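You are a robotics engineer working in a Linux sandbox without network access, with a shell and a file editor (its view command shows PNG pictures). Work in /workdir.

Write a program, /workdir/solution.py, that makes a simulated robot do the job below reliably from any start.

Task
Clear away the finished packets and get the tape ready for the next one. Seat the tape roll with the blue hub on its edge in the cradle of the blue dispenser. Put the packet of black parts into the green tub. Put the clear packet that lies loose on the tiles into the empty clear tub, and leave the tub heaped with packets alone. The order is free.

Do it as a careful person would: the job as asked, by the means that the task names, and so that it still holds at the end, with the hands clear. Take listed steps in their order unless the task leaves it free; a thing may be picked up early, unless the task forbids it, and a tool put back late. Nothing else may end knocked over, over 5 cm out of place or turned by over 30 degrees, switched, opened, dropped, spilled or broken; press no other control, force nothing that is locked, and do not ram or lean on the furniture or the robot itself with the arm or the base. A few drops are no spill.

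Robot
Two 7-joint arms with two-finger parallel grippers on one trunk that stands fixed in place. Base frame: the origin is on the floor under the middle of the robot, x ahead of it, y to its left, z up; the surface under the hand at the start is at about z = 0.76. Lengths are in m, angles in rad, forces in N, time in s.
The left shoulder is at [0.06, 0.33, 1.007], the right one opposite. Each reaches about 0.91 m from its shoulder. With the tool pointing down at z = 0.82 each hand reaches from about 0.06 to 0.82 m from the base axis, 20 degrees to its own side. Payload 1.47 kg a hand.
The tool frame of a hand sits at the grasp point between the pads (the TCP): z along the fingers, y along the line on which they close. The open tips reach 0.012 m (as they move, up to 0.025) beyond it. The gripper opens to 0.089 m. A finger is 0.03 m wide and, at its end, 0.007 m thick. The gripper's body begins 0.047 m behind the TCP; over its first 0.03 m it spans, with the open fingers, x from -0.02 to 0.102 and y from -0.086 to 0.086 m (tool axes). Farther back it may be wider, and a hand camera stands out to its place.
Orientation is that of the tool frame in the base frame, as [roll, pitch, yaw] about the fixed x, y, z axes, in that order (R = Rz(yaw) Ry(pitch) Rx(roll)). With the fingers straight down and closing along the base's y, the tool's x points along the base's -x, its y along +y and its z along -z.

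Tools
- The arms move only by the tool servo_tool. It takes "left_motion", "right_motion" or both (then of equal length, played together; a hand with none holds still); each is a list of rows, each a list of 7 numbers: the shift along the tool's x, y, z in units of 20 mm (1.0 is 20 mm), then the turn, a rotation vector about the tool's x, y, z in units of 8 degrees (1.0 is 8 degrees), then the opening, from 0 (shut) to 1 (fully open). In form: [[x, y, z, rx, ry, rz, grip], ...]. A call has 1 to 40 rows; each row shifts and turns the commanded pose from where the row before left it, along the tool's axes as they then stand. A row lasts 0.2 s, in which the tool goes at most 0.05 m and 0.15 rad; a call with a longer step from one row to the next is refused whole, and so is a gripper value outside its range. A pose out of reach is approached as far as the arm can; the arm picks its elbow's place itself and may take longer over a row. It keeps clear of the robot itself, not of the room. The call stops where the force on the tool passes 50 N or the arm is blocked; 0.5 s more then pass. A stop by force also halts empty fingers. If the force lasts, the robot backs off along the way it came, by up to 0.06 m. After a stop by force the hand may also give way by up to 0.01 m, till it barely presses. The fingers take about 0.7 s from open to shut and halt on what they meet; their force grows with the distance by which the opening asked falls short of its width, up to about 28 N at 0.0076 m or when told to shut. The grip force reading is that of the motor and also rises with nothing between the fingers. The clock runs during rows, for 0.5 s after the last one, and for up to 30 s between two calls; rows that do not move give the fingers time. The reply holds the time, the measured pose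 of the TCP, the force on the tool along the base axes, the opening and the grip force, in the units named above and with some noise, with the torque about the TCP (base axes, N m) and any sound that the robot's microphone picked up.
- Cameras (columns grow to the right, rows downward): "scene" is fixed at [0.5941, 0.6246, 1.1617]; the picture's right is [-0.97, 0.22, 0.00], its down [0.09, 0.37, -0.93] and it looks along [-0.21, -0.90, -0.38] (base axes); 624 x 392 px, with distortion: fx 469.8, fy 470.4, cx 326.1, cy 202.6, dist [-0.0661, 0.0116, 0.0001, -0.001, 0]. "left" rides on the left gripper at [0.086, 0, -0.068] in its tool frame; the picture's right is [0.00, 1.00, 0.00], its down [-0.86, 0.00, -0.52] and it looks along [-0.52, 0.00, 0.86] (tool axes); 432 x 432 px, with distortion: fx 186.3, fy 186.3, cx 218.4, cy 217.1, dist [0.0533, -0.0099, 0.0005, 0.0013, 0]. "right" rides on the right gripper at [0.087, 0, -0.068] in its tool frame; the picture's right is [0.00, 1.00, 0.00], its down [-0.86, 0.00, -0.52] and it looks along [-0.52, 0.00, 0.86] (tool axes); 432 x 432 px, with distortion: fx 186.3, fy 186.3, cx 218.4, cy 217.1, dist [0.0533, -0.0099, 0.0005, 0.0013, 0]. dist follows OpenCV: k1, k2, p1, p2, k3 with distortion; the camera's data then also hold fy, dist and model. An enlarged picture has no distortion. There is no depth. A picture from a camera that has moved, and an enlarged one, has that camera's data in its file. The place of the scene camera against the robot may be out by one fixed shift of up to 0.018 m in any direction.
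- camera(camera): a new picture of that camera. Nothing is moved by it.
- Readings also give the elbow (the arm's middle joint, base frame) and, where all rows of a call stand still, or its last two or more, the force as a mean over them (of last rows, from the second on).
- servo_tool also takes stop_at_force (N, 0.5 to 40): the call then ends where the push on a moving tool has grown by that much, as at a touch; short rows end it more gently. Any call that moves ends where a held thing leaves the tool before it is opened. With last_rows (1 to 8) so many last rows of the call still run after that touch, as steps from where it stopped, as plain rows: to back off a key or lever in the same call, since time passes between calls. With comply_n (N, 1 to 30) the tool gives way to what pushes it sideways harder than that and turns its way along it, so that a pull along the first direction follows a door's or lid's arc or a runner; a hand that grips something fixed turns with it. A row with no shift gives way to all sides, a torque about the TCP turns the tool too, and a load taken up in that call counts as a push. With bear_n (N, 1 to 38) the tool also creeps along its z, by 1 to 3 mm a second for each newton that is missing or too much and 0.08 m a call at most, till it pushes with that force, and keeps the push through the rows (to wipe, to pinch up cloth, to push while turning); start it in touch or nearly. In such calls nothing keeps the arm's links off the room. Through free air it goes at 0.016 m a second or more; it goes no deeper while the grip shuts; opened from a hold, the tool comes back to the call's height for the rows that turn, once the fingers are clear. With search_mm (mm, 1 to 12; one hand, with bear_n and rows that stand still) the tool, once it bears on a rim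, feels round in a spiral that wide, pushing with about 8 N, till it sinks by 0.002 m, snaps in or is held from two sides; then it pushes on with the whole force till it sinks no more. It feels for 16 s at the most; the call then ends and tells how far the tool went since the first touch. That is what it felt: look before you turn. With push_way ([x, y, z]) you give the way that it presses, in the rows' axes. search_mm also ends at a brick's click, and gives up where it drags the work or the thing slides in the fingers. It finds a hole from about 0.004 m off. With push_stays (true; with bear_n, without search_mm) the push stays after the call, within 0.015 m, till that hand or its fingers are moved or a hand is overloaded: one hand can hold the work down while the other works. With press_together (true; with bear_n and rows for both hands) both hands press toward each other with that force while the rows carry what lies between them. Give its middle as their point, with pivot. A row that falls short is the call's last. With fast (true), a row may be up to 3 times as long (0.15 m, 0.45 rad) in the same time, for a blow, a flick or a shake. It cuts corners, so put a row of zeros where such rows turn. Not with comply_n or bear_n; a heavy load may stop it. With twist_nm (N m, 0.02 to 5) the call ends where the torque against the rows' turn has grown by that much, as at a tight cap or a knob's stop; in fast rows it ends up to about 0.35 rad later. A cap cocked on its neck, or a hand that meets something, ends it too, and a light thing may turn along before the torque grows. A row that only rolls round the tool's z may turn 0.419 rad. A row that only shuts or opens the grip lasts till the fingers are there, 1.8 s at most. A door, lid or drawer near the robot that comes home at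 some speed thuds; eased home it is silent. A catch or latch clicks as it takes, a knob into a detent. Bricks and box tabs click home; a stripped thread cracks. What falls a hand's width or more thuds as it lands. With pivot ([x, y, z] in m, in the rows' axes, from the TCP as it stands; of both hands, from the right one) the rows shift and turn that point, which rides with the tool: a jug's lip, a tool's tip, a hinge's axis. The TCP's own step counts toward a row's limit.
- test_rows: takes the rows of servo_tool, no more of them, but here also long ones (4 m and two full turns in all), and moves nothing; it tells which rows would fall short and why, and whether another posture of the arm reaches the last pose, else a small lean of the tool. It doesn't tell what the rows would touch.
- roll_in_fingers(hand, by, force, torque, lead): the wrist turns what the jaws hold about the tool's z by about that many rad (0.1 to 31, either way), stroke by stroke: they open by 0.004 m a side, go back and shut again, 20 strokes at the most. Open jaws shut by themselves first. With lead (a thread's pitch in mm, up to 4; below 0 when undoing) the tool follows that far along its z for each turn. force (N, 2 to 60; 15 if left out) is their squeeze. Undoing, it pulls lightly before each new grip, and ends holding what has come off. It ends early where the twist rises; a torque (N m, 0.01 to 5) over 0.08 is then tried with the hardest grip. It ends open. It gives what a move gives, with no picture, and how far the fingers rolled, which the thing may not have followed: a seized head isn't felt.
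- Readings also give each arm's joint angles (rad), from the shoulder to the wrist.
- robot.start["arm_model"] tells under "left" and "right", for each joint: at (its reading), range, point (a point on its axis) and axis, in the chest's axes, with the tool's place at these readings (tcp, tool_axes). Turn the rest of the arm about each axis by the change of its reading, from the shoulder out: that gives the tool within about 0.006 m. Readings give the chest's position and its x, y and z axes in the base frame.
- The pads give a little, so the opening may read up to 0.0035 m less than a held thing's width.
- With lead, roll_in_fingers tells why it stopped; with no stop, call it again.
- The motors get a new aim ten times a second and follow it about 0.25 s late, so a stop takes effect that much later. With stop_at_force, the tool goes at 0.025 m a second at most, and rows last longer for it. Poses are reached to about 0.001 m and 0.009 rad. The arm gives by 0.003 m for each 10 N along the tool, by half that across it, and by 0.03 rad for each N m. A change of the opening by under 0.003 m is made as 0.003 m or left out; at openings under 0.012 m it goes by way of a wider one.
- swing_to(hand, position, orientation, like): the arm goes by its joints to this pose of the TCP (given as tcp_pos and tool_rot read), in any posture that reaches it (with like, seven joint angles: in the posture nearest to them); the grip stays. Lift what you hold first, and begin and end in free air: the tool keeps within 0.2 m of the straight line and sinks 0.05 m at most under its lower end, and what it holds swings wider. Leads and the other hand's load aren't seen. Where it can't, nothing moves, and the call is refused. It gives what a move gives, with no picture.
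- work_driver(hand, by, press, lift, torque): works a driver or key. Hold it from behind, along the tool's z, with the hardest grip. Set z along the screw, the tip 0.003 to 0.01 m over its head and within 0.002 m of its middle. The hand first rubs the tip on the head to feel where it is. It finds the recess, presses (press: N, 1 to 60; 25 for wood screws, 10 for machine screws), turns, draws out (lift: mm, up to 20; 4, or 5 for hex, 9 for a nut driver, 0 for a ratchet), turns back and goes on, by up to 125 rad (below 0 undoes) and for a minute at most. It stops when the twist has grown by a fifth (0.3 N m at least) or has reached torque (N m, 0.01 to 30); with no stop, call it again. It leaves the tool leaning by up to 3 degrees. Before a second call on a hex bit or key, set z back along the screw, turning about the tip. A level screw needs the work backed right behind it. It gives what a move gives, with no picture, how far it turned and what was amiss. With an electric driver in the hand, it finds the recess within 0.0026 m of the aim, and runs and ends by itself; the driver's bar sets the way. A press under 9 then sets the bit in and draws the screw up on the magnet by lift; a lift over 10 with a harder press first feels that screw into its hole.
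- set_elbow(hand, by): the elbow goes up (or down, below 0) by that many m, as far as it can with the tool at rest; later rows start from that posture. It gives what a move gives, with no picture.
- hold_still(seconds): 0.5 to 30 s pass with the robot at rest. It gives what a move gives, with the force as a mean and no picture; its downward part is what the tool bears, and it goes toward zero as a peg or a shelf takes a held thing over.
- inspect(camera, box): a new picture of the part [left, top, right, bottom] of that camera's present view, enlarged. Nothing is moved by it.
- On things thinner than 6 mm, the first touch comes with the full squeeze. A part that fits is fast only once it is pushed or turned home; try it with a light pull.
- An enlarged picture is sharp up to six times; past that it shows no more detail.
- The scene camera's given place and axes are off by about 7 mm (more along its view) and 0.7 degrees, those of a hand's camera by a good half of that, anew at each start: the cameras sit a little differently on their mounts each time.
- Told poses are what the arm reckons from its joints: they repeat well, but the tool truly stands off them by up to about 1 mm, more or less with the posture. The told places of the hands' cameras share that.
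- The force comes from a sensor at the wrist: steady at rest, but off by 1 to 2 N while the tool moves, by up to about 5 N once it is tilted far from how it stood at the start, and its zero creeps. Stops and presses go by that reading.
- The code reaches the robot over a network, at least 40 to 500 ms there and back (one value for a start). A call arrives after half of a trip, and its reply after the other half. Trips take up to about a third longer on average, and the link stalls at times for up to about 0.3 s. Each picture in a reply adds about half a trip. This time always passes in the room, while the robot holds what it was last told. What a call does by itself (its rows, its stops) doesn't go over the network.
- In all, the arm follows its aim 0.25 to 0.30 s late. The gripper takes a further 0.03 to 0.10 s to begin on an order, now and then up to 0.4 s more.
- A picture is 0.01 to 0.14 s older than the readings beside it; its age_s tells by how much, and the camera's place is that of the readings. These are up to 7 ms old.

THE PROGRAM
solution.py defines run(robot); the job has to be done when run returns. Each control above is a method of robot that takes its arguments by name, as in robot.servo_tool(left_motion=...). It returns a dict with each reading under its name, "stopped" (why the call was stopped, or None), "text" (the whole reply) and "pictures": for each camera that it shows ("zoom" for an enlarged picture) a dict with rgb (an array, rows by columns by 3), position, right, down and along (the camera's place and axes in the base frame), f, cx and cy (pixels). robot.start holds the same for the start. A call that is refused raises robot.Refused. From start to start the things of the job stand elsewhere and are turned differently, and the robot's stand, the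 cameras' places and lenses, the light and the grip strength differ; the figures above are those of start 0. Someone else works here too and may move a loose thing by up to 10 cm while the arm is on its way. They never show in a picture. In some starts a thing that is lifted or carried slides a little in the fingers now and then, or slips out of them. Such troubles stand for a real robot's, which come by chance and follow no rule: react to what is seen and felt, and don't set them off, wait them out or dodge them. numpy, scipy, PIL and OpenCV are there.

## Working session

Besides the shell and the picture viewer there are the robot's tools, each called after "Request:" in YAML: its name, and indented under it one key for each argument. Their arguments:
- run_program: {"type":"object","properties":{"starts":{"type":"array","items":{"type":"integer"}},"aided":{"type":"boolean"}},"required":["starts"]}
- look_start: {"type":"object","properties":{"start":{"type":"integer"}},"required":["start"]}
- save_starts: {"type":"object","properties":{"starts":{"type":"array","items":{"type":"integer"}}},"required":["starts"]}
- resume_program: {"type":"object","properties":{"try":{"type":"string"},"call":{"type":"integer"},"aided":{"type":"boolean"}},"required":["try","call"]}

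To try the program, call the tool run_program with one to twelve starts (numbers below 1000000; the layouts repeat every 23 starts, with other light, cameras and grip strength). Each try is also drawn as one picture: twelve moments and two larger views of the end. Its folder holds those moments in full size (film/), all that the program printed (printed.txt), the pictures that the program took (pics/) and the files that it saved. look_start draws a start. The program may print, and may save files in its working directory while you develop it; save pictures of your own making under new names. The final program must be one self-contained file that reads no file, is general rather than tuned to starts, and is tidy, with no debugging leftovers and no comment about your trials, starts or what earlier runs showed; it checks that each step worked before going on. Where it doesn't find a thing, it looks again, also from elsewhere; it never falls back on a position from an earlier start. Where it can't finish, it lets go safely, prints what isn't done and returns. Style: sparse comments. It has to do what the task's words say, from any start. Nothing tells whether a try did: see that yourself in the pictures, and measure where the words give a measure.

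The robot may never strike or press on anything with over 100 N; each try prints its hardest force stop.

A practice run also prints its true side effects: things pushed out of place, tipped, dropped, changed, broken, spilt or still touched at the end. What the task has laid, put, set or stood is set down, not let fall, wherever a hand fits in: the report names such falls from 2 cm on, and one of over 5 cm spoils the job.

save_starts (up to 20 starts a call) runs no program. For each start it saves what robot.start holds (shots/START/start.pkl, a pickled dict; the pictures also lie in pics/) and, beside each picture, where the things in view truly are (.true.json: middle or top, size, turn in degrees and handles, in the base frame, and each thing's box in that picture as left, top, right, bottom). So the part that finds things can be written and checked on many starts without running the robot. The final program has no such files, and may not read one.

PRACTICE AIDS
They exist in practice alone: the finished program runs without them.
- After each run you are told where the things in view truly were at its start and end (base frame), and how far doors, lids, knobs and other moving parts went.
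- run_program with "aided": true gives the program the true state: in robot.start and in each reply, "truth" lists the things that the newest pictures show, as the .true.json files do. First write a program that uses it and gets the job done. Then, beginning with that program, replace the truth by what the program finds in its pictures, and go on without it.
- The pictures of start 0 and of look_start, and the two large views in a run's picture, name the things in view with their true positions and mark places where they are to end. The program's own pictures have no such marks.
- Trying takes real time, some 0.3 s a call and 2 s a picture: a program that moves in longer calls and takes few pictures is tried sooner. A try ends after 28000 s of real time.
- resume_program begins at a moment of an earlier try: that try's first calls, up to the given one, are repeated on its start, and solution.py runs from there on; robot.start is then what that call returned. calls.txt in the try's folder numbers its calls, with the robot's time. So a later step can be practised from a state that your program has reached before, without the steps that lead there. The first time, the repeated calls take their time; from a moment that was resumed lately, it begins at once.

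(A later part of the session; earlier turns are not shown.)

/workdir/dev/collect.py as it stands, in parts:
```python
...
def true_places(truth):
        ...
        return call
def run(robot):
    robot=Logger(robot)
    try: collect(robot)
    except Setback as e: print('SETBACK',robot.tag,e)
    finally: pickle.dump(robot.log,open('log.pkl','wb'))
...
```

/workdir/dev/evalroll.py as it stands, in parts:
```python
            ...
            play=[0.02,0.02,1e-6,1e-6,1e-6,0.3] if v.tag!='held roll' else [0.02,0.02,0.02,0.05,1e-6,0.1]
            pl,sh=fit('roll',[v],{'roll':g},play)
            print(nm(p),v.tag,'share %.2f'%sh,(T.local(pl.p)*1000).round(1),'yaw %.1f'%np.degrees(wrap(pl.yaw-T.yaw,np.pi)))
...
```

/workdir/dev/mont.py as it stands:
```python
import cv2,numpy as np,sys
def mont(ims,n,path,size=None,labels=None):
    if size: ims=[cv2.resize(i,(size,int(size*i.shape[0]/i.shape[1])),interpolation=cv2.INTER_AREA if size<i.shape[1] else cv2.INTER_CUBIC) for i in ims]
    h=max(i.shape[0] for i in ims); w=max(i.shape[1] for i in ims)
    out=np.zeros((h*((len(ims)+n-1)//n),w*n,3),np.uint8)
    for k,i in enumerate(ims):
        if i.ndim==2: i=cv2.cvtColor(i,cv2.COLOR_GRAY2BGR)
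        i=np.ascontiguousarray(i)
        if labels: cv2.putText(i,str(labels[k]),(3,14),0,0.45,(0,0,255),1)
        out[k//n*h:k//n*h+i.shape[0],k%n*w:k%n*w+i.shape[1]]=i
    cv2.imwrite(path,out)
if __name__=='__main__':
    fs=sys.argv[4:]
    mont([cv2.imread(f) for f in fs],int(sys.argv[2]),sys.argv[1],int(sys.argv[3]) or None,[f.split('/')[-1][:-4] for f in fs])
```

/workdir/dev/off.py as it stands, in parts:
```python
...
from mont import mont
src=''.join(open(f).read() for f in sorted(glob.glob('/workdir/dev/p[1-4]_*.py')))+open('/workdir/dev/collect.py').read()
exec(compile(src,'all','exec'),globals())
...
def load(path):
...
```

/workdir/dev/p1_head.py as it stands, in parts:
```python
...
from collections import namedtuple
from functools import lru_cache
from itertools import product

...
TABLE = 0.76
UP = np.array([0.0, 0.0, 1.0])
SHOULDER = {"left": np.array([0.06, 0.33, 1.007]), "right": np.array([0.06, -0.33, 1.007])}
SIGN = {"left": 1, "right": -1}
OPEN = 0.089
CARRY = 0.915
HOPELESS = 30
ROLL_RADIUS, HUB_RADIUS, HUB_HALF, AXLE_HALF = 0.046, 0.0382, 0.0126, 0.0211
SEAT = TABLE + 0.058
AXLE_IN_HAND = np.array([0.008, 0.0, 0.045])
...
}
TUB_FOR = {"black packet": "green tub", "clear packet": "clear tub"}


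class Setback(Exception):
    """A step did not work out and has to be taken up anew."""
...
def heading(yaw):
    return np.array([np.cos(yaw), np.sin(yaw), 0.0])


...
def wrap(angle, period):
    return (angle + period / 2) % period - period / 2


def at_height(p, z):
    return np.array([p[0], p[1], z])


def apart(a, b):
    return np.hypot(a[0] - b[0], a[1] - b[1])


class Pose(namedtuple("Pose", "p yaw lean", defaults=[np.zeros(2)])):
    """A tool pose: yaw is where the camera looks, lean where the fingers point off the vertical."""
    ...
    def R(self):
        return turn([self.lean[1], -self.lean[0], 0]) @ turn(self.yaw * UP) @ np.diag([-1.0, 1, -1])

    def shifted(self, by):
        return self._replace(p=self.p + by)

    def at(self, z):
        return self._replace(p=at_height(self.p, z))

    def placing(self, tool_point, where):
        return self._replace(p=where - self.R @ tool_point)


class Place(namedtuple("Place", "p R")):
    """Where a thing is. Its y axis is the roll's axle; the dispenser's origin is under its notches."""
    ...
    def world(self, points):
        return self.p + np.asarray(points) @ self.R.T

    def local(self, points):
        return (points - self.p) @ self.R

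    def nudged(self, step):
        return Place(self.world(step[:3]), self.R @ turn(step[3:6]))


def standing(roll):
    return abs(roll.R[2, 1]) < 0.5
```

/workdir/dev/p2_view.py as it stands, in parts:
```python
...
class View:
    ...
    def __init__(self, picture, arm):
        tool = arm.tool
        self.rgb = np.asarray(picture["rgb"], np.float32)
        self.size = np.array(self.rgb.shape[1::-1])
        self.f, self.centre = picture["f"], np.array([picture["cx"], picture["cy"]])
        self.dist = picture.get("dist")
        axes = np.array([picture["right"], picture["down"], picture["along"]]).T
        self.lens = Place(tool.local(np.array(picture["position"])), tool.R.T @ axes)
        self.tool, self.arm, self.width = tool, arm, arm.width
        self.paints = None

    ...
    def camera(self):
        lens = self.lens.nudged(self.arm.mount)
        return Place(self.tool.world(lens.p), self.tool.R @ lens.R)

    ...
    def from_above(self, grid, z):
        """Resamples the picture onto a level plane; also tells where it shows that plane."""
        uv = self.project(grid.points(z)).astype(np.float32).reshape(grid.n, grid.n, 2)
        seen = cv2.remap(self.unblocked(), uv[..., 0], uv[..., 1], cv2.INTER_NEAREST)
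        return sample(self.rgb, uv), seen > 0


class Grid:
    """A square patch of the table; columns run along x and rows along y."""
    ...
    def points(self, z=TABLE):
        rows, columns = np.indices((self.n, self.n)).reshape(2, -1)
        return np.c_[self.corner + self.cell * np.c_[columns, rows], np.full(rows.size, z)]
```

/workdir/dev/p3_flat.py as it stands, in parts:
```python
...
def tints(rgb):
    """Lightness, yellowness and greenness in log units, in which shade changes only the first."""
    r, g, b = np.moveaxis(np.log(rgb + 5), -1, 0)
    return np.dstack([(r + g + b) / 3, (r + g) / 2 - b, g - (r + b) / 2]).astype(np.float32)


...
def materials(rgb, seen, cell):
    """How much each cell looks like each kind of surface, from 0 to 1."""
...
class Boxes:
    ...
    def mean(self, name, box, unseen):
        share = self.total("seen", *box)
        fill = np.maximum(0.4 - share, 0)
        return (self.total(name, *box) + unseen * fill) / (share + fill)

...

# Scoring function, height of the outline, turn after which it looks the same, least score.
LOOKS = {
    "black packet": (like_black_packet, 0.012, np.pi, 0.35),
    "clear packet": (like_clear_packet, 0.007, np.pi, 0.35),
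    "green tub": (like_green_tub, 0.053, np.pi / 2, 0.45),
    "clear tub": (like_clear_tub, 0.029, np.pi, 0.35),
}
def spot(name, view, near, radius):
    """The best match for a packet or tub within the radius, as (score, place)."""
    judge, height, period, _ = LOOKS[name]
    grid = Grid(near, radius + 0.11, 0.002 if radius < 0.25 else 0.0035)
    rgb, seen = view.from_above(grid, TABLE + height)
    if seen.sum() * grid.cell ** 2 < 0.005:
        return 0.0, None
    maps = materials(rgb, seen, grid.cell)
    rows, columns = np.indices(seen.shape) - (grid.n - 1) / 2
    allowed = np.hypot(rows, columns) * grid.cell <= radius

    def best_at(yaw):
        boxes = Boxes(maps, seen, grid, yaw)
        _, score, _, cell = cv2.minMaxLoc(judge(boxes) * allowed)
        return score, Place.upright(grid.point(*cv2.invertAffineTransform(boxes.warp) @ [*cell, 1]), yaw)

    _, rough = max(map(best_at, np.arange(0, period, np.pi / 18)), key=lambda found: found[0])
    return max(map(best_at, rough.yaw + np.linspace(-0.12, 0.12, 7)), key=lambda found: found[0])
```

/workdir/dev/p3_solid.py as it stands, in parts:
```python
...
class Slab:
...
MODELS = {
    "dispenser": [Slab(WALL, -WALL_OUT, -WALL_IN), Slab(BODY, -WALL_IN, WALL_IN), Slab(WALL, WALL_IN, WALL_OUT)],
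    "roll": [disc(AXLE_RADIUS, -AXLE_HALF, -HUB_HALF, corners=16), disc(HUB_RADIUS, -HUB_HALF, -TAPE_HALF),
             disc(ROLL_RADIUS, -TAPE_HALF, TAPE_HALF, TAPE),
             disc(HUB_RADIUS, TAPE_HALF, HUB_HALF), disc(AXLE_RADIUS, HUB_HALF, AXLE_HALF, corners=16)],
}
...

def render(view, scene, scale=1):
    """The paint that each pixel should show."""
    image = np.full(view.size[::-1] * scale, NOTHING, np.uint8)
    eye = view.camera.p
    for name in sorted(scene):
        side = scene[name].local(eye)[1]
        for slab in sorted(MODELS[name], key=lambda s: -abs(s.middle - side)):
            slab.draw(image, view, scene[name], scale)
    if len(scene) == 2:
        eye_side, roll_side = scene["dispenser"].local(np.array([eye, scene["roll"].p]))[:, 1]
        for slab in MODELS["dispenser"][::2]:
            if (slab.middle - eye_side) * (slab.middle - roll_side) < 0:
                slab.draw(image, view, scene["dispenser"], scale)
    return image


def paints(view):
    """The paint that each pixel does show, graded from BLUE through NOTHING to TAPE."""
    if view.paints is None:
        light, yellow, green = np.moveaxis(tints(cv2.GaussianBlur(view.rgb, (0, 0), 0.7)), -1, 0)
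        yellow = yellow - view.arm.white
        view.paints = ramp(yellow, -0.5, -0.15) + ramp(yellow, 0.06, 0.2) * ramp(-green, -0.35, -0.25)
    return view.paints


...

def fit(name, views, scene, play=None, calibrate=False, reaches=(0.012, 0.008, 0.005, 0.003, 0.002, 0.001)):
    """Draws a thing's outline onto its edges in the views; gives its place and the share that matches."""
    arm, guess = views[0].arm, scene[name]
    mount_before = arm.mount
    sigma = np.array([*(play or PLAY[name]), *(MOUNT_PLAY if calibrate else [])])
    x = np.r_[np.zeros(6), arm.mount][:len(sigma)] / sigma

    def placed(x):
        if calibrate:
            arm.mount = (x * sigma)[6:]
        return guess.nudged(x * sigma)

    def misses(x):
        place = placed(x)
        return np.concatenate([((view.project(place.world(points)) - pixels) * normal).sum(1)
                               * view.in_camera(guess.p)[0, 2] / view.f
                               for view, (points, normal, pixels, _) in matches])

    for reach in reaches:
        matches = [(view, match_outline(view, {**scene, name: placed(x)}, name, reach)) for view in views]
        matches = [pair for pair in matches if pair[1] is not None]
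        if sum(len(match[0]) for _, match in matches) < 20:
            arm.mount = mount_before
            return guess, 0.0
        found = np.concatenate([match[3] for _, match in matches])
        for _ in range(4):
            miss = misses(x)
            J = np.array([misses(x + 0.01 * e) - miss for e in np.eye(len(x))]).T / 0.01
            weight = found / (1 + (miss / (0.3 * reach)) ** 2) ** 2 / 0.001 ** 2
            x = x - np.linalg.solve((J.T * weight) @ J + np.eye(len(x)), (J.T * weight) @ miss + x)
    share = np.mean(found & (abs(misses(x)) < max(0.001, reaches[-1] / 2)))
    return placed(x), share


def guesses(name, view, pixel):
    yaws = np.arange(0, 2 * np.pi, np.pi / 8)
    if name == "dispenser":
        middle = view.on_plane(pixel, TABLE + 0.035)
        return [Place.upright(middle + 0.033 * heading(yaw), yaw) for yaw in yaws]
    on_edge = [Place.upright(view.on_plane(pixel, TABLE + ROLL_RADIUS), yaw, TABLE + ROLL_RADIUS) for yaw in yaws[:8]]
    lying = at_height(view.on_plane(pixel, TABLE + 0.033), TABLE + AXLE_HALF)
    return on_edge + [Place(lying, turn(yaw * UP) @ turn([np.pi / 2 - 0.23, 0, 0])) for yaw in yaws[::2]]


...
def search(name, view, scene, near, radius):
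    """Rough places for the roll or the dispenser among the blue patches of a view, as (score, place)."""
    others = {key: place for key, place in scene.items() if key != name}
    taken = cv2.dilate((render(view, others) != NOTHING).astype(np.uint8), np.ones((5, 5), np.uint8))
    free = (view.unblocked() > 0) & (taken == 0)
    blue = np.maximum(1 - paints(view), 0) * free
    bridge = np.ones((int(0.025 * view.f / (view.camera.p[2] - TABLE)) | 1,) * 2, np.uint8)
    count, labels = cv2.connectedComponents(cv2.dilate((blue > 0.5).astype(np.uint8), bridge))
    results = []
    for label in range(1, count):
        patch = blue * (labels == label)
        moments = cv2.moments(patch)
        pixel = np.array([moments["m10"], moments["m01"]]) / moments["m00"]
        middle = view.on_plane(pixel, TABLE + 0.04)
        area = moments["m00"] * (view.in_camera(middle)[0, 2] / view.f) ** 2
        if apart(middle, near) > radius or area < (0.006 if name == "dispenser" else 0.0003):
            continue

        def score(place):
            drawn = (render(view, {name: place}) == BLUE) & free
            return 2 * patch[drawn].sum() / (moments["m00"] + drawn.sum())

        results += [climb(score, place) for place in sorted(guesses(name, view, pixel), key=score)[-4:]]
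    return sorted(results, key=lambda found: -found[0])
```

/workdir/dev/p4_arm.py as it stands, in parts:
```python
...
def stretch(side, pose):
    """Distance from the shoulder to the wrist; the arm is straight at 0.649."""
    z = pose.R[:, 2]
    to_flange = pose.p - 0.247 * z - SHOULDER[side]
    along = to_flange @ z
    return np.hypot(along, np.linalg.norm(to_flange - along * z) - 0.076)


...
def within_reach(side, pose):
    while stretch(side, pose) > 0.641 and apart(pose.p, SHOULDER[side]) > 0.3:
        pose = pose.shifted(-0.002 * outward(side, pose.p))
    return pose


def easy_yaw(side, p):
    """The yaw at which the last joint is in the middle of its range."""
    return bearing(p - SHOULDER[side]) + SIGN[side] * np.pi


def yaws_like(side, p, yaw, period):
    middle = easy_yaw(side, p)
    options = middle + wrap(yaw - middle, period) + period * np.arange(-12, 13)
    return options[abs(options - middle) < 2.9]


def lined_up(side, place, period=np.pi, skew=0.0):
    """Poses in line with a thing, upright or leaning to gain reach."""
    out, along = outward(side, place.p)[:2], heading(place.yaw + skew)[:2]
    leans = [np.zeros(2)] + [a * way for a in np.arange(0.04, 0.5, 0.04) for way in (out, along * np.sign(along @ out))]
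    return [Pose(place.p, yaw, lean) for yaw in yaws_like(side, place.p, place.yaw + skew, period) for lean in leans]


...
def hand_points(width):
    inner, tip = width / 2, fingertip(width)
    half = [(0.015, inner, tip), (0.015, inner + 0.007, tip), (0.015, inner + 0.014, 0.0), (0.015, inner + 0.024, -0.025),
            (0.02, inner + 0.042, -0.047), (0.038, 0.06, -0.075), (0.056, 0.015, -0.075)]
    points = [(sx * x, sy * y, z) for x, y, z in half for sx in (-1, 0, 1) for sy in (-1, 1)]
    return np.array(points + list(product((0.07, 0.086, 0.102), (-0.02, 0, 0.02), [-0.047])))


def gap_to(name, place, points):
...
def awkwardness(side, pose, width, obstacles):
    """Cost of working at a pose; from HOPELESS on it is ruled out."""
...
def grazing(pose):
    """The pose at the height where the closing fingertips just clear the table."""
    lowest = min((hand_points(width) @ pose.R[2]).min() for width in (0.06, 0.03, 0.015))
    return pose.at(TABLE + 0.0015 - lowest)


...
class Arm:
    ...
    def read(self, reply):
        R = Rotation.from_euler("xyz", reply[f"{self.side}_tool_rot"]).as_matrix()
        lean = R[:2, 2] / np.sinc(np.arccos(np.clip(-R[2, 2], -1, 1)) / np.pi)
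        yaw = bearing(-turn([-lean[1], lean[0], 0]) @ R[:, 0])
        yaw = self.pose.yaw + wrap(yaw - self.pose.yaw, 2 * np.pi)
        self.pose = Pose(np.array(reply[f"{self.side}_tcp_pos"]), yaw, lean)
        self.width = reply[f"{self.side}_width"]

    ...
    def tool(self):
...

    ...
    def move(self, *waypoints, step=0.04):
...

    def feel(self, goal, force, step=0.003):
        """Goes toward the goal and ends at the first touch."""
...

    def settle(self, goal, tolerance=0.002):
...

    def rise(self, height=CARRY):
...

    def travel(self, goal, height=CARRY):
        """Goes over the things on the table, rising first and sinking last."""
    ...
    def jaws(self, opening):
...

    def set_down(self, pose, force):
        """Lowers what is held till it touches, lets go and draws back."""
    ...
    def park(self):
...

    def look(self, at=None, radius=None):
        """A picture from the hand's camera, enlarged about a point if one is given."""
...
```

View /tmp/a.png

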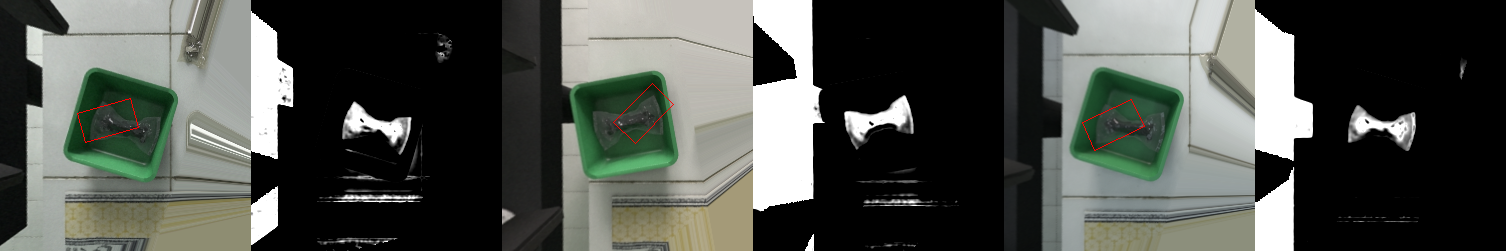

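```bash
cd /workdir/dev && python3 - <<'EOF'
s=open('p1_head.py').read()
s=s.replace('TUB_FOR = {"black packet": "green tub", "clear packet": "clear tub"}\n','''GOAL_OF = {"black packet": "green tub", "clear packet": "clear tub", "roll": "dispenser"}
# The least score at which a thing counts as seen.
LEAST = {"dispenser": 0.45, "roll": 0.5, "green tub": 0.4, "clear tub": 0.38, "black packet": 0.35, "clear packet": 0.33}
''')
s+='''

def seat_in(dispenser, z=SEAT):
    return Place(at_height(dispenser.p, z), dispenser.R)


def middle_of(name, place):
    return place.world([-0.032, 0, 0.04]) if name == "dispenser" else place.p


def shift_between(name, a, b):
    turned = np.linalg.norm(np.cross(a.R[:, 1], b.R[:, 1]))
    if name == "green tub":
        turned = abs(wrap(a.yaw - b.yaw, np.pi / 2))
    return np.linalg.norm(a.p - b.p) + 0.04 * turned
'''
open('p1_head.py','w').write(s)
s=open('p3_flat.py').read()
s=s.replace(", turn after which it looks the same, least score.",", turn after which it looks the same.").replace(", np.pi, 0.35),",", np.pi),").replace(", np.pi / 2, 0.45),",", np.pi / 2),").replace("period, _ = LOOKS","period = LOOKS")
s+='''

def holds_packet(name, tub, view):
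    grid = Grid(tub.p, 0.2, 0.002)
    rgb, seen = view.from_above(grid, TABLE + 0.01)
    floor = seen & (abs(tub.local(grid.points())[:, :2]) < [0.045, 0.035]).all(1).reshape(seen.shape)
    material, least = ("black", 0.08) if name == "green tub" else ("film", 0.22)
    return floor.any() and materials(rgb, seen, grid.cell)[material][floor].mean() > least
'''
open('p3_flat.py','w').write(s)
s=open('p3_solid.py').read()
s=s.replace("area < (0.006 if name == \"dispenser\" else 0.0003)","area < (0.004 if name == \"dispenser\" else 0.00012)")
s=s.replace("gives its place and the share that matches","gives the share that matches and its place").replace("return guess, 0.0","return 0.0, guess").replace("return placed(x), share","return share, placed(x)")
s=s.replace("share = np.mean(found & (abs(misses(x)) < max(0.001, reaches[-1] / 2)))","share = np.sum(found & (abs(misses(x)) < 0.001)) / max(len(found), 80)")
s=s.replace("calibrate=False, reaches=(0.012, 0.008, 0.005, 0.003, 0.002, 0.001)):","calibrate=False):").replace("for reach in reaches:","for reach in (0.012, 0.008, 0.005, 0.003, 0.002, 0.001):")
s+='''

def find(name, view, places, near, radius):
    """The best match for a thing in a view, as (score, place)."""
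    if name in LOOKS:
        return spot(name, view, near, radius)
    scene = {key: places[key] for key in MODELS if key in places}
    starts = [place for _, place in search(name, view, scene, near, radius)[:6]]
    if name == "dispenser" and starts:
        starts.append(starts[0].nudged([-0.064, 0, 0, 0, 0, np.pi]))
    if name in scene:
        starts.append(scene[name])
    if name == "roll" and "dispenser" in scene:
        starts.append(seat_in(scene["dispenser"]))
    return best_of([fit(name, [view], {**scene, name: start}) for start in starts] + [(0.0, None)])
'''
s=s.replace("def guesses(","def best_of(scored):\n    return max(scored, key=lambda pair: pair[0])\n\n\ndef guesses(")
open('p3_solid.py','w').write(s)
s=open('collect.py').read()
s=s[:s.index('def run(robot)')]
open('logger.py','w').write(s)
s=open('off.py').read()
s=s.replace("p[1-4]_*.py","p[1-5]_*.py").replace("collect.py').read()","logger.py').read()+'\\nTUB_FOR={k:v for k,v in GOAL_OF.items() if k!=\"roll\"}'")
open('off.py','w').write(s)
EOF
sed -i 's/pl,sh=fit/sh,pl=fit/' evalcal.py evalroll.py
cat > p5_job.py <<'EOF'


# ---------------------------------------------------------------- planning

Plan = namedtuple("Plan", "cost side pose opening")
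ROLL_OPENING, AXLE_OPENING = 0.066, 0.036
AXLE_LEAN = np.radians(30)
PINCH, FINGER_CORNER = np.array([0, 0, 0.024]), np.array([0.012, 0, 0.025])


def cheapest(plans):
    return min(plans, key=lambda plan: plan.cost)


def askew(pose):
    """How far the line between the fingers is off level."""
    return abs(pose.R[2, 1])


def packet_grips(side, name, packet):
    openings = (OPEN, 0.072, 0.056) if name == "clear packet" else (OPEN, 0.072)
    for skew, opening in product((0, -0.3, 0.3, -0.6, 0.6), openings):
        for pose in lined_up(side, packet, skew=skew):
            cost = 3 * skew ** 2 + 25 * (OPEN - opening) + 4 * np.linalg.norm(pose.lean) + 10 * askew(pose)
            yield Plan(cost, side, grazing(pose.placing(PINCH, packet.p)), opening)


def packet_drops(side, name, tub, held):
    """Ways to lay a packet, held at this place in the tool's frame, along the middle of a tub."""
    for pose in lined_up(side, tub, LOOKS[name][2], skew=held.yaw):
        yield Plan(2 * np.linalg.norm(pose.lean) + askew(pose), side, grazing(pose.placing(PINCH, tub.p)), 0.03)


def roll_grips(roll):
    if standing(roll):
        for pose in lined_up("right", roll):
            cost = 2 * np.linalg.norm(pose.lean) + 15 * askew(pose)
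            yield Plan(cost, "right", pose.placing(AXLE_IN_HAND, roll.p), ROLL_OPENING)
        return
    # A roll on its side is taken by the axle, with the fingers slanted so that it can be stood up.
    axle = roll.R[:, 1] * np.sign(roll.R[2, 1])
    tilt = np.arccos(min(axle[2], 1))
    follow = -axle[:2] * max(0, tilt - 0.28) / max(np.sin(tilt), 0.01)
    for yaw in yaws_like("right", roll.p, 0, np.pi / 12):
        pose = Pose(roll.p, yaw, AXLE_LEAN * heading(yaw)[:2] + follow)
        over_hub = roll.p + HUB_HALF * (UP if tilt < 0.28 else axle)
        yield Plan(0, "right", pose.placing(FINGER_CORNER, over_hub), AXLE_OPENING)


def roll_drops(seat, held):
    for yaw, lean in product(yaws_like("right", seat.p, seat.yaw, np.pi), np.arange(-0.48, 0.49, 0.04)):
        pose = Pose(seat.p, yaw, lean * heading(seat.yaw)[:2]).placing(held.p, seat.p)
        yield Plan(2 * abs(lean) + 10 * (stretch("right", pose.shifted(0.07 * UP)) > 0.641), "right", pose, 0.045)


def free_spots(places, room):
    """Points on the tiles with their cost, which grows where there is less than this room about them."""
    for x, y in product(np.arange(0.38, 0.65, 0.03), np.arange(-0.5, 0.2, 0.03)):
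        p = np.array([x, y, TABLE + 0.01])
        gap = min(-0.01 if "tub" in name and apart(p, place.p) < 0.09 else gap_to(name, place, p)
                  for name, place in places.items())
        if gap > 0.05:
            yield 60 * max(0, room - gap), at_height(p, TABLE)


# ---------------------------------------------------------------- the job

WORKPLACE = np.array([0.55, -0.1, TABLE])
# Pairs of viewpoints for the left and the right hand: x, y, z, yaw.
STATIONS = [((0.45, 0.12, 1.11, 0.1), (0.45, -0.25, 1.11, -0.1)),
            ((0.58, 0.08, 1.06, 3.0), (0.60, -0.25, 1.06, -3.0)),
            ((0.42, 0.00, 1.08, 1.4), (0.45, -0.38, 1.08, -1.4)),
            ((0.62, 0.18, 1.02, 0.0), (0.64, -0.20, 1.02, -0.3))]
ZOOM = {"dispenser": 0.115, "roll": 0.075}


class Job:
    def __init__(self, robot):
        self.arms = {side: Arm(robot, side) for side in SIGN}
        self.places = {}
        self.stations = cycle(STATIONS)
        self.calibrated = False
        self.failed_plans = []
        self.picked_with = None

    def use(self, side):
        for arm in self.arms.values():
            if arm.side != side:
                arm.park()
        return self.arms[side]

    def choose(self, plans, ignore=(), places=None):
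        obstacles = {name: place for name, place in (places or self.places).items() if name not in ignore}
        best = Plan(np.inf, "right", None, OPEN)
        for plan in sorted(plans, key=lambda plan: plan.cost):
            if plan.cost >= best.cost:
                break
            cost = plan.cost + awkwardness(plan.side, plan.pose, plan.opening, obstacles)
            cost += 0.15 * abs(plan.pose.yaw - self.arms[plan.side].pose.yaw)
            cost += sum(1.5 for old in self.failed_plans if old.side == plan.side
                        and apart(old.pose.p, plan.pose.p) < 0.02 and abs(old.pose.yaw - plan.pose.yaw) < 0.15)
            best = cheapest([best, plan._replace(cost=cost)])
        return best

    # ---- looking

    def survey(self, wanted):
        for _ in STATIONS:
            if all(name in self.places for name in wanted):
                return
            views = []
            for side, (*p, yaw) in zip(SIGN, next(self.stations)):
                arm = self.use(side)
                arm.opening = OPEN
                arm.travel(Pose(np.array(p), yaw))
                views.append(arm.look())
                arm.white = tile_yellowness(views[-1], WORKPLACE)
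            for name in LEAST:
                if name not in self.places:
                    score, place = best_of(find(name, view, self.places, WORKPLACE, 0.5) for view in views)
                    if score >= LEAST[name]:
                        self.places[name] = place

    def require(self, name):
        self.survey([name])
        if name not in self.places:
            raise Setback(f"the {name} is nowhere to be seen")
        return self.places[name]

    def observe(self, arm, name, also=None):
        """Takes a thing's place anew; gives how far that is from where it was thought to be, and the view."""
        before = self.places[name]
        middle = middle_of(name, before)
        for zoom in ([(middle, ZOOM[name]), ()] if name in ZOOM else [()]):
            view = arm.look(*zoom)
            score, place = find(name, view, {**self.places, **(also or {})}, middle, 0.15)
            if score >= LEAST[name]:
                self.places[name] = place
                return shift_between(name, before, place), view
        del self.places[name]
        raise Setback(f"the {name} is not where it was")

    def examine(self, name, side, yaw=None):
        """Hovers over a thing till it is seen where it was thought to be."""
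        arm = self.use(side)
        arm.opening = OPEN
        for _ in range(5):
            middle = middle_of(name, self.places[name])
            facing = np.clip(arm.pose.yaw if yaw is None else yaw, *(easy_yaw(side, middle) + [-2.8, 2.8]))
            arm.travel(Pose(at_height(middle + 0.03 * heading(facing), 0.96), facing), 0.935)
            moved, view = self.observe(arm, name)
            if moved < 0.02:
                return view
        raise Setback(f"the {name} doesn't stay put")

    def close_in(self, name, planner, heights, also=lambda: None):
        """Nears a thing stage by stage, starting over whenever it is seen elsewhere; gives the plan."""
        stage = 0
        for _ in range(12):
            plan = planner()
            if plan.cost >= HOPELESS and stage > 0:
                raise Setback(f"no hand can get at the {name}")
            if stage == len(heights):
                return plan
            arm = self.use(plan.side)
            if not arm.holding:
                arm.opening = plan.opening
            arm.travel(plan.pose.shifted(heights[stage] * UP), max(CARRY, plan.pose.p[2] + 0.075))
            moved, _ = self.observe(arm, name, also())
            stage = stage + 1 if moved < 0.015 else 0
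        raise Setback(f"the {name} doesn't stay put")

    def calibrate(self):
        """Looks at the dispenser from all round, which also shows how the right camera sits on its mount."""
        self.require("dispenser")
        views = [self.examine("dispenser", "right", yaw) for yaw in (-0.4, -1.6, -3.0, -4.7)]
        share, place = fit("dispenser", views, solids(self.places), calibrate=True)
        if share < 0.55:
            self.arms["right"].mount = np.zeros(6)
            raise Setback("the views of the dispenser don't agree")
        self.places["dispenser"], self.calibrated = place, True

    def is_done(self, name):
        goal = GOAL_OF[name]
        place = self.require(goal)
        if name != "roll":
            side = min(SIGN, key=lambda side: apart(place.p, SHOULDER[side]) - 0.15 * (self.arms[side].pose.p[2] < 1.05))
            view = self.examine(goal, side)
            return holds_packet(goal, self.places[goal], view)
        if name not in self.places or apart(self.places[name].p, place.p) > 0.03:
            return False
        self.examine(goal, "right", -0.5)
        self.observe(self.arms["right"], name)
        return shift_between(name, self.places[name], seat_in(self.places[goal])) < 0.0065

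    # ---- picking up

    def pick(self, name, planner, heights, force):
        plan = self.close_in(name, planner, heights)
        arm, pose = self.use(plan.side), plan.pose
        arm.opening = plan.opening
        self.failed_plans.append(plan)
        arm.travel(pose.shifted(0.03 * UP))
        arm.settle(pose.shifted(0.03 * UP), 0.003)
        if name == "roll" and not standing(self.places[name]):
            arm.feel(pose.shifted(-0.008 * UP), force, 0.002)
            arm.move(arm.pose.shifted(0.001 * UP))
        else:
            arm.feel(pose, force, 0.01)
            if self.observe(arm, name)[0] > 0.022:
                self.failed_plans.pop()
                raise Setback(f"the {name} has moved")
        if arm.pose.p[2] > pose.p[2] + 0.012:
            raise Setback(f"the fingers met something above the {name}")
        arm.jaws(0)
        self.picked_with = arm.pose
        if not arm.holding:
            raise Setback(f"the fingers missed the {name}")
        self.failed_plans.pop()
        return arm, arm.tool.relative(self.places.pop(name))

    # ---- packets

    def plan_packet(self, name, places=None):
        places = places or self.places
        plans = []
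        for side in SIGN:
            grip = self.choose(packet_grips(side, name, places[name]), [name], places)
            drop = self.choose(packet_drops(side, GOAL_OF[name], places[GOAL_OF[name]], Place.upright(UP, 0)), [name])
            in_use = self.arms[side].pose.p[2] < 1.05
            plans.append(grip._replace(cost=grip.cost + min(drop.cost, 4) - 0.5 * in_use))
        return cheapest(plans)

    def clear_away(self, name):
        tub = GOAL_OF[name]
        arm, held = self.pick(name, lambda: self.plan_packet(name), (0.16, 0.065), 5)
        arm.rise()

        def planner():
            return self.choose(packet_drops(arm.side, tub, self.places[tub], held))

        if planner().cost > 4:
            self.pass_on(arm, name, held)
            return
        plan = self.close_in(tub, planner, (0.13, 0.075))
        arm.set_down(plan.pose, 2.5)

    def pass_on(self, arm, name, held):
        """Lays the packet on the tiles where the other hand can take it."""
        other = SHOULDER["left" if arm.side == "right" else "right"]
        plan = self.choose(Plan(cost + 8 * max(0, apart(p, other) - 0.55), arm.side, grazing(Pose(p, yaw)), OPEN)
                           for cost, p in free_spots(self.places, 0.1) for yaw in yaws_like(arm.side, p, 0, np.pi / 2))
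        arm.set_down(plan.pose, 2.5)
        self.places[name] = Place.upright(plan.pose.p, plan.pose.yaw - held.yaw)

    # ---- the roll

    def measure_held(self, arm, held):
        """The roll's place in the tool's frame, wherever it has slid in the fingers."""
        roll = arm.tool.absolute(held)
        scene = {**solids(self.places), "roll": roll}
        view = arm.look(roll.p, 0.065)
        slides = [arm.pose.R @ [x, 0, z] for x, z in ((0, 0), (0.012, 0), (-0.012, 0), (0, 0.012))]
        share, roll = best_of(fit("roll", [view], {**scene, "roll": roll._replace(p=roll.p + by)}) for by in slides)
        if share < 0.35:
            raise Setback("the roll isn't seen in the fingers")
        return arm.tool.relative(roll)

    def stand_up(self, arm, held):
        def poses(p):
            for yaw in easy_yaw("right", p) + np.arange(-1.0, 1.1, 0.5):
                yield Pose(p, yaw, (AXLE_LEAN - np.pi / 2) * heading(yaw)[:2]).placing(held.p, p + ROLL_RADIUS * UP)

        plan = self.choose(Plan(cost + 10 * abs(apart(p, SHOULDER["right"]) - 0.48), "right", pose, 0.03)
                           for cost, p in free_spots(self.places, 0.13) for pose in poses(p))
        if plan.cost >= HOPELESS:
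            raise Setback("there is no room to stand the roll up")
        pose, spot_for_roll = plan.pose, plan.pose.p + plan.pose.R @ held.p
        arm.travel(pose.shifted(0.06 * UP), 0.94)
        held = self.measure_held(arm, held)
        axle = pose.R @ held.R[:, 1]
        droop = np.arcsin(axle[2]) * np.sign(axle @ heading(pose.yaw))
        pose = pose._replace(lean=pose.lean - droop * heading(pose.yaw)[:2]).placing(held.p, spot_for_roll)
        arm.set_down(pose, 1.2)
        self.places["roll"] = Place.upright(spot_for_roll, pose.yaw + np.pi / 2, spot_for_roll[2])

    def insert(self, arm, held):
        def planner():
            return self.choose(roll_drops(seat_in(self.places["dispenser"]), held), ["dispenser"])

        for offset in (0, 0.002, -0.002, 0.004, -0.004):
            self.close_in("dispenser", planner, [0.075], lambda: {"roll": arm.tool.absolute(held)})
            held = self.measure_held(arm, held)
            dispenser = self.places["dispenser"]
            pose = planner().pose.shifted(offset * dispenser.R[:, 0])
            arm.travel(pose.shifted(0.06 * UP))
            arm.settle(pose.shifted(0.06 * UP), 0.001)
            arm.feel(pose.shifted(0.025 * UP), 4, 0.005)
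            if arm.pose.p[2] < pose.p[2] + 0.03:
                arm.settle(pose.shifted(0.025 * UP), 0.001)
                arm.feel(pose.shifted(-0.008 * UP), 4)
            if arm.pose.p[2] < pose.p[2] + 0.005:
                arm.jaws(0.045)
                arm.move(within_reach("right", arm.pose.shifted(0.05 * UP)), step=0.02)
                self.places["roll"] = seat_in(dispenser)
                return
            arm.move(arm.pose.at(pose.p[2] + 0.06), step=0.02)
        raise Setback("the axle doesn't find the notches")

    def seat_roll(self):
        upright = standing(self.places["roll"])
        heights = (0.12, 0.06) if upright else (0.13, 0.06)
        arm, held = self.pick("roll", lambda: self.choose(roll_grips(self.places["roll"]), ["roll"]), heights, 2)
        arm.rise(arm.pose.p[2] + 0.08)
        if abs(held.R[1, 1]) > 0.7:
            self.insert(arm, Place(held.p * [1, 0, 1], np.eye(3)))
        else:
            self.stand_up(arm, held)

    # ---- all of it

    def let_go(self):
        """Puts back whatever is still held and lifts the hands clear."""
        for arm in self.arms.values():
            with suppress(Setback):
                if arm.holding:
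                    arm.set_down(self.picked_with, 2)
            with suppress(Setback):
                if arm.opening == 0 and not arm.holding:
                    arm.jaws(0.03)
                arm.rise(0.93)

    def blocked_by_roll(self, name):
        if name == "roll" or not {name, GOAL_OF[name], "roll", "dispenser"} <= set(self.places):
            return False
        seated = {**self.places, "roll": seat_in(self.places["dispenser"])}
        return self.plan_packet(name).cost > self.plan_packet(name, seated).cost + 1

    def attend_to(self, name):
        """Takes one thing a step further and tells whether it is where it belongs."""
        if self.is_done(name):
            return True
        self.require(name)
        if name == "roll":
            if not self.calibrated:
                self.calibrate()
            self.seat_roll()
        else:
            self.clear_away(name)
        return self.is_done(name)

    def work(self):
        tries = dict.fromkeys(GOAL_OF, 0)
        with suppress(Setback):
            self.survey(LEAST)
            self.calibrate()
        # The second round makes sure that everything still holds.
        for _ in range(2):
            left = [name for name in GOAL_OF]
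            while due := [name for name in left if tries[name] < 8]:
                name = min(due, key=lambda name: tries[name] // 3 + self.blocked_by_roll(name) / 2)
                try:
                    if self.attend_to(name):
                        left.remove(name)
                        continue
                except Setback as setback:
                    print(f"{name}: {setback}")
                    self.let_go()
                tries[name] += 1
        for arm in self.arms.values():
            with suppress(Setback):
                arm.park()
        return left


def run(robot):
    left = Job(robot).work()
    for name in left:
        print(f"Not done: the {name} is not in the {GOAL_OF[name]}.")
    if not left:
        print("Done: both packets are in their tubs and the roll is seated.")
EOF
python3 - <<'EOF'
s=open('p1_head.py').read()
s=s.replace("from functools","from contextlib import suppress\nfrom functools").replace("from itertools import product","from itertools import cycle, product")
s=s.replace("    def nudged(self","""    def relative(self, other):
        return Place(self.local(other.p), self.R.T @ other.R)

    def absolute(self, other):
        return Place(self.world(other.p), self.R @ other.R)

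    def nudged(self""")
open('p1_head.py','w').write(s)
s=open('p2_view.py').read()
s=s.replace("""        tool = arm.tool
""","").replace("""self.lens = Place(tool.local(np.array(picture["position"])), tool.R.T @ axes)
        self.tool, self.arm, self.width = tool, arm, arm.width""","""self.lens = arm.tool.relative(Place(np.array(picture["position"]), axes))
        self.tool, self.arm, self.width = arm.tool, arm, arm.width""").replace("""        lens = self.lens.nudged(self.arm.mount)
        return Place(self.tool.world(lens.p), self.tool.R @ lens.R)""","        return self.tool.absolute(self.lens.nudged(self.arm.mount))")
open('p2_view.py','w').write(s)
s=open('p3_solid.py').read()
s=s.replace("    scene = {key: places[key] for key in MODELS if key in places}\n","    scene = solids(places)\n").replace("def render(","def solids(places):\n    return {name: places[name] for name in MODELS if name in places}\n\n\ndef render(")
s=s.replace("def paints(",'''def tile_yellowness(view, middle):
    rgb, seen = view.from_above(Grid(middle, 0.25, 0.005), TABLE)
    light, yellow, _ = tints(rgb)[seen].T
    return np.median(yellow[light >= np.median(light)])


def paints(''')
open('p3_solid.py','w').write(s)
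EOF
cat > evalplan.py <<'EOF'
exec(open('/workdir/dev/off.py').read())
import json
class FR: 
    def __init__(s,st): s.start=st
rng=np.random.default_rng(0)
for k in range(23):
    st=pickle.load(open(f'/workdir/shots/{k}/start.pkl','rb')); T={}
    for f in glob.glob(f'/workdir/shots/{k}/**/*.true.json',recursive=True):
        j=json.load(open(f)); T.update(true_places(j if isinstance(j,list) else j['things']))
    J=Job(FR(st)); J.places=T; line=f'{k:2d}'; t0=time.time()
    if len(T)<6: print(k,'missing',set(LEAST)-set(T)); continue
    for n in TUB_FOR:
        p=J.plan_packet(n); d=J.choose(packet_drops(p.side,TUB_FOR[n],T[TUB_FOR[n]],Place.upright(UP,0)),[n])
        pts=p.pose.p+hand_points(p.opening)@p.pose.R.T; gap=min((gap_to(a,b,pts),a) for a,b in T.items() if a!=n)
        line+=' | %s %s %.1f op%.0f lean %.2f ask %.2f skew %.1f gap %.0f %s drop %.1f l%.2f blk%d'%(n[0],p.side[0],p.cost,p.opening*1000,np.linalg.norm(p.pose.lean),askew(p.pose),wrap(p.pose.yaw-T[n].yaw,np.pi),gap[0]*1000,gap[1][:7],d.cost,np.linalg.norm(d.pose.lean),J.blocked_by_roll(n))
    p=J.choose(roll_grips(T['roll']),['roll']); d=J.choose(roll_drops(seat_in(T['dispenser']),Place(AXLE_IN_HAND,np.eye(3))),['dispenser','roll'])
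    print(line,'| r %.1f l%.2f d %.1f l%.2f y%.1f'%(p.cost,np.linalg.norm(p.pose.lean),d.cost,np.linalg.norm(d.pose.lean),d.pose.yaw),'%.1fs'%(time.time()-t0))
EOF
ls ../shots/0 ../shots/0/pics; python3 evalplan.py
```

```text
../shots/0:
pics
start.pkl

../shots/0/pics:
000_left.json
000_left.png
000_left.true.json
000_right.json
000_right.png
000_right.true.json
000_scene.json
000_scene.png
000_scene.true.json
 0 | b r 0.4 op89 lean 0.00 ask 0.00 skew 0.0 gap 132 roll drop 0.2 l0.00 blk0 | c l 0.6 op89 lean 0.00 ask 0.00 skew 0.0 gap 30 green t drop 0.5 l0.00 blk0 | r 0.4 l0.00 d 0.2 l0.00 y-1.6 1.0s
 1 | b r 0.1 op89 lean 0.00 ask 0.00 skew 0.0 gap 92 green t drop 0.3 l0.00 blk0 | c l 1.7 op89 lean 0.20 ask 0.00 skew 0.3 gap 17 dispens drop 0.3 l0.00 blk0 | r 0.6 l0.00 d 0.6 l0.16 y-4.7 1.1s
 2 | b r 0.5 op89 lean 0.00 ask 0.00 skew 0.0 gap 89 roll drop 0.2 l0.00 blk0 | c r 0.5 op89 lean 0.00 ask 0.00 skew 0.0 gap 51 clear t drop 0.4 l0.00 blk0 | r 0.3 l0.00 d 0.2 l0.00 y-1.6 0.9s
 3 | b r 0.0 op89 lean 0.00 ask 0.00 skew 0.0 gap 61 green t drop 0.2 l0.00 blk0 | c l 0.7 op89 lean 0.00 ask 0.00 skew 0.0 gap 55 dispens drop 0.5 l0.00 blk0 | r 0.2 l0.00 d 0.4 l0.08 y-1.6 0.9s
 4 | b r -0.1 op89 lean 0.00 ask 0.00 skew 0.0 gap 89 roll drop 0.0 l0.00 blk0 | c r -0.3 op89 lean 0.00 ask 0.00 skew 0.0 gap 19 green t drop 0.2 l0.00 blk0 | r 0.3 l0.00 d 0.2 l0.00 y-1.6 0.9s
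 5 | b l 0.1 op89 lean 0.00 ask 0.00 skew 0.0 gap 125 roll drop 0.2 l0.00 blk0 | c l 2.4 op89 lean 0.48 ask 0.00 skew 0.0 gap 43 dispens drop 0.1 l0.00 blk0 | r 0.4 l0.00 d 0.2 l0.00 y-4.7 1.1s
 6 | b l 0.2 op89 lean 0.00 ask 0.00 skew 0.0 gap 121 green t drop 0.0 l0.00 blk0 | c l 0.3 op89 lean 0.00 ask 0.00 skew 0.0 gap 21 green t drop 0.1 l0.00 blk0 | r 1.3 l0.00 d 0.2 l0.00 y-1.6 0.9s
 7 | b r 0.2 op89 lean 0.00 ask 0.00 skew 0.0 gap 100 green t drop 0.0 l0.00 blk0 | c l 0.4 op89 lean 0.00 ask 0.00 skew 0.0 gap 20 clear t drop 0.2 l0.00 blk0 | r 0.2 l0.00 d 0.4 l0.08 y-1.6 0.8s
 8 | b r 0.2 op89 lean 0.00 ask 0.00 skew 0.0 gap 135 clear p drop 0.0 l0.00 blk0 | c r 1.2 op89 lean 0.08 ask 0.00 skew 0.3 gap 19 dispens drop 0.2 l0.00 blk0 | r 0.4 l0.00 d 0.2 l0.00 y-1.6 1.0s
 9 | b r 0.8 op89 lean 0.00 ask 0.00 skew 0.0 gap 66 roll drop 0.5 l0.00 blk0 | c l 0.5 op89 lean 0.00 ask 0.00 skew 0.0 gap 33 dispens drop 0.3 l0.00 blk0 | r 0.5 l0.00 d 0.2 l0.00 y-4.7 0.9s
10 | b r 0.4 op89 lean 0.00 ask 0.00 skew 0.0 gap 58 roll drop 0.2 l0.00 blk0 | c r 1.1 op89 lean 0.08 ask 0.00 skew 0.3 gap 19 dispens drop 0.3 l0.00 blk0 | r 0.5 l0.00 d 0.2 l0.00 y-1.6 0.9s
11 | b r 0.1 op89 lean 0.00 ask 0.00 skew 0.0 gap 46 green t drop 0.0 l0.00 blk0 | c r 0.3 op89 lean 0.00 ask 0.00 skew 0.0 gap 54 dispens drop 0.0 l0.00 blk0 | r 0.2 l0.00 d 0.2 l0.00 y-1.6 0.8s
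12 | b l 0.2 op89 lean 0.00 ask 0.00 skew 0.0 gap 54 green t drop 0.0 l0.00 blk0 | c r 1.5 op89 lean 0.16 ask 0.00 skew -0.3 gap 22 dispens drop 0.5 l0.08 blk0 | r 0.1 l0.00 d 0.2 l0.00 y-1.6 0.9s
13 | b r -0.4 op89 lean 0.00 ask 0.00 skew 0.0 gap 26 green t drop 0.1 l0.00 blk0 | c r 0.2 op89 lean 0.00 ask 0.00 skew 0.0 gap 43 clear t drop 0.5 l0.08 blk0 | r 0.5 l0.00 d 0.2 l0.00 y-1.6 0.9s
14 | b r 0.3 op89 lean 0.00 ask 0.00 skew 0.0 gap 115 roll drop 0.0 l0.00 blk0 | c l 4.2 op56 lean 0.08 ask 0.00 skew -0.0 gap 5 roll drop 0.1 l0.00 blk1 | r 0.4 l0.00 d 0.4 l0.08 y-1.6 1.5s
15 | b l 0.4 op72 lean 0.04 ask 0.00 skew 0.0 gap 159 green t drop 0.0 l0.00 blk0 | c r 1.5 op72 lean 0.04 ask 0.00 skew -0.3 gap 16 dispens drop 0.2 l0.04 blk0 | r 0.1 l0.00 d 0.2 l0.00 y-1.6 1.1s
16 | b r 0.4 op89 lean 0.00 ask 0.00 skew -0.3 gap 33 roll drop 0.4 l0.00 blk0 | c l 0.5 op89 lean 0.00 ask 0.00 skew 0.0 gap 63 dispens drop 0.3 l0.00 blk0 | r 0.5 l0.00 d 0.6 l0.16 y-4.7 1.0s
17 | b r 0.3 op89 lean 0.00 ask 0.00 skew 0.0 gap 99 dispens drop 0.0 l0.00 blk0 | c l 1.4 op89 lean 0.08 ask 0.00 skew -0.6 gap 18 roll drop 0.4 l0.00 blk1 | r 0.2 l0.00 d 0.2 l0.00 y-1.6 1.1s
18 | b r 0.2 op89 lean 0.00 ask 0.00 skew 0.0 gap 72 roll drop 0.0 l0.00 blk0 | c r 0.7 op89 lean 0.04 ask 0.00 skew 0.3 gap 19 dispens drop 0.1 l0.00 blk0 | r 0.3 l0.00 d 0.2 l0.00 y-1.6 0.9s
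19 | b r 0.1 op89 lean 0.00 ask 0.00 skew 0.0 gap 90 green t drop 0.1 l0.00 blk0 | c r 0.4 op89 lean 0.00 ask 0.00 skew 0.0 gap 54 dispens drop 0.7 l0.12 blk0 | r 0.1 l0.00 d 0.2 l0.00 y-1.6 0.9s
20 | b r 0.6 op89 lean 0.00 ask 0.00 skew 0.0 gap 97 roll drop 0.4 l0.00 blk0 | c l 0.8 op89 lean 0.00 ask 0.00 skew 0.0 gap 28 dispens drop 0.4 l0.00 blk0 | r 0.4 l0.00 d 0.6 l0.16 y-4.7 0.9s
21 | b l -0.2 op89 lean 0.00 ask 0.00 skew 0.0 gap 63 roll drop 0.1 l0.00 blk0 | c l 0.2 op89 lean 0.04 ask 0.00 skew 0.0 gap 19 dispens drop 0.2 l0.00 blk0 | r 0.4 l0.00 d 0.2 l0.00 y-1.6 0.9s
22 | b l -0.2 op89 lean 0.00 ask 0.00 skew 0.0 gap 22 roll drop 0.1 l0.00 blk0 | c l 0.9 op89 lean 0.00 ask 0.00 skew 0.6 gap 19 roll drop 0.2 l0.00 blk1 | r 0.4 l0.00 d 0.2 l0.00 y-1.6 0.9s
```

```bash
cd /workdir/dev && sed -i 's/cost = 3 \* skew \*\* 2 + 25/cost = 1.5 * abs(skew) + 2 * skew ** 2 + 25/; s/cost += 0.15 \* abs(plan.pose.yaw/cost += 0.1 * abs(plan.pose.yaw/' p5_job.py && cat > /tmp/t.py <<'EOF'
exec(open('/workdir/dev/off.py').read())
import json
ims=[]
for k in (1,5,12,14,15,17):
    T={}
    for f in glob.glob(f'/workdir/shots/{k}/**/*.true.json',recursive=True):
        j=json.load(open(f)); T.update(true_places(j if isinstance(j,list) else j['things']))
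    print(k,{n:(*p.p[:2].round(3).tolist(),round(float(np.degrees(p.yaw)))) for n,p in T.items()})
    ims.append(cv2.imread(f'/workdir/shots/{k}/pics/000_right.png'))
mont(ims,3,'/tmp/a.png',labels=[1,5,12,14,15,17])
EOF
python3 /tmp/t.py; grep -h "clear packet\| w " -A0 ../runs/010_start*/printed.txt | paste - - - | head -30
```

```text
1 {'roll': (0.614, -0.184, 38), 'dispenser': (0.73, -0.12, 90), 'black packet': (0.392, -0.147, -262), 'green tub': (0.382, 0.1, -141), 'clear packet': (0.638, -0.038, 71), 'clear tub': (0.612, 0.202, -263)}
5 {'roll': (0.639, -0.393, -43), 'dispenser': (0.73, -0.22, 90), 'black packet': (0.422, -0.226, -49), 'green tub': (0.37, 0.078, 80), 'clear packet': (0.757, -0.086, -54), 'clear tub': (0.589, 0.095, -141)}
12 {'roll': (0.504, -0.253, -235), 'dispenser': (0.68, -0.17, 90), 'black packet': (0.326, -0.091, -112), 'green tub': (0.296, 0.09, -182), 'clear packet': (0.73, -0.024, -3), 'clear tub': (0.601, 0.158, 64)}
14 {'roll': (0.63, -0.055, -151), 'dispenser': (0.73, -0.12, 90), 'black packet': (0.425, -0.185, 90), 'green tub': (0.375, 0.203, -259), 'clear packet': (0.594, 0.033, 1), 'clear tub': (0.631, 0.177, 33)}
15 {'roll': (0.539, -0.106, -209), 'dispenser': (0.68, -0.17, 90), 'black packet': (0.265, -0.35, 89), 'green tub': (0.357, -0.046, 8), 'clear packet': (0.692, -0.037, 3), 'clear tub': (0.616, 0.117, 1)}
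17 {'roll': (0.664, -0.062, -12), 'dispenser': (0.73, -0.17, 90), 'black packet': (0.526, -0.349, -89), 'green tub': (0.366, 0.142, -261), 'clear packet': (0.548, -0.038, -106), 'clear tub': (0.579, 0.178, -169)}
 w 0.0065	--	clear packet left 0.02 0.1 gap 0.035
 w 0.0041	--	roll 0.01 w 0.0252
--	 w 0.0072	--
clear packet left 2.73 0.02 gap 0.018	MOVED clear packet [ 0.638 -0.038  0.76 ] [ 0.664 -0.047  0.76 ] at at clear packet	 w 0.0015
--	roll 0.08 w 0.0249	--
 w 0.0068	--	clear packet right 1.36 0.03 gap 0.02
 w 0.0072	--	roll 0.06 w 0.0248
--	 w 0.0068	--
clear packet left 3.53 0.02 gap 0.015	 w 0.0015	--
roll 0.03 w 0.0252	--	 w 0.0069
--	clear packet left 0.03 0.03 gap 0.049	 w 0.0053
--	roll 0.01 w 0.0253	--
 w 0.0069	--	clear packet left 5.2 0.13 gap 0.002
MOVED clear packet [0.594 0.033 0.76 ] [0.69 0.04 0.76] at low clear packet	 w 0.0	--
roll 0.02 w 0.0248	--	 w 0.0063
--	clear packet right 2.29 0.04 gap 0.015	 w 0.0019
--	roll 0.07 w 0.0252	--
 w 0.0061	--	clear packet left 0.0 0.13 gap 0.026
 w 0.0045	--	roll 2.75 w 0.025
--	 w 0.0066	--
clear packet right 0.49 0.1 gap 0.024	 w 0.0032	--
roll 0.02 w 0.0248	--	 w 0.0065
--	clear packet left 2.84 0.02 gap 0.021	MOVED clear packet [ 0.61  -0.225  0.76 ] [ 0.614 -0.263  0.76 ] at at clear packet
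 w 0.0	--	roll 0.02 w 0.0247
```

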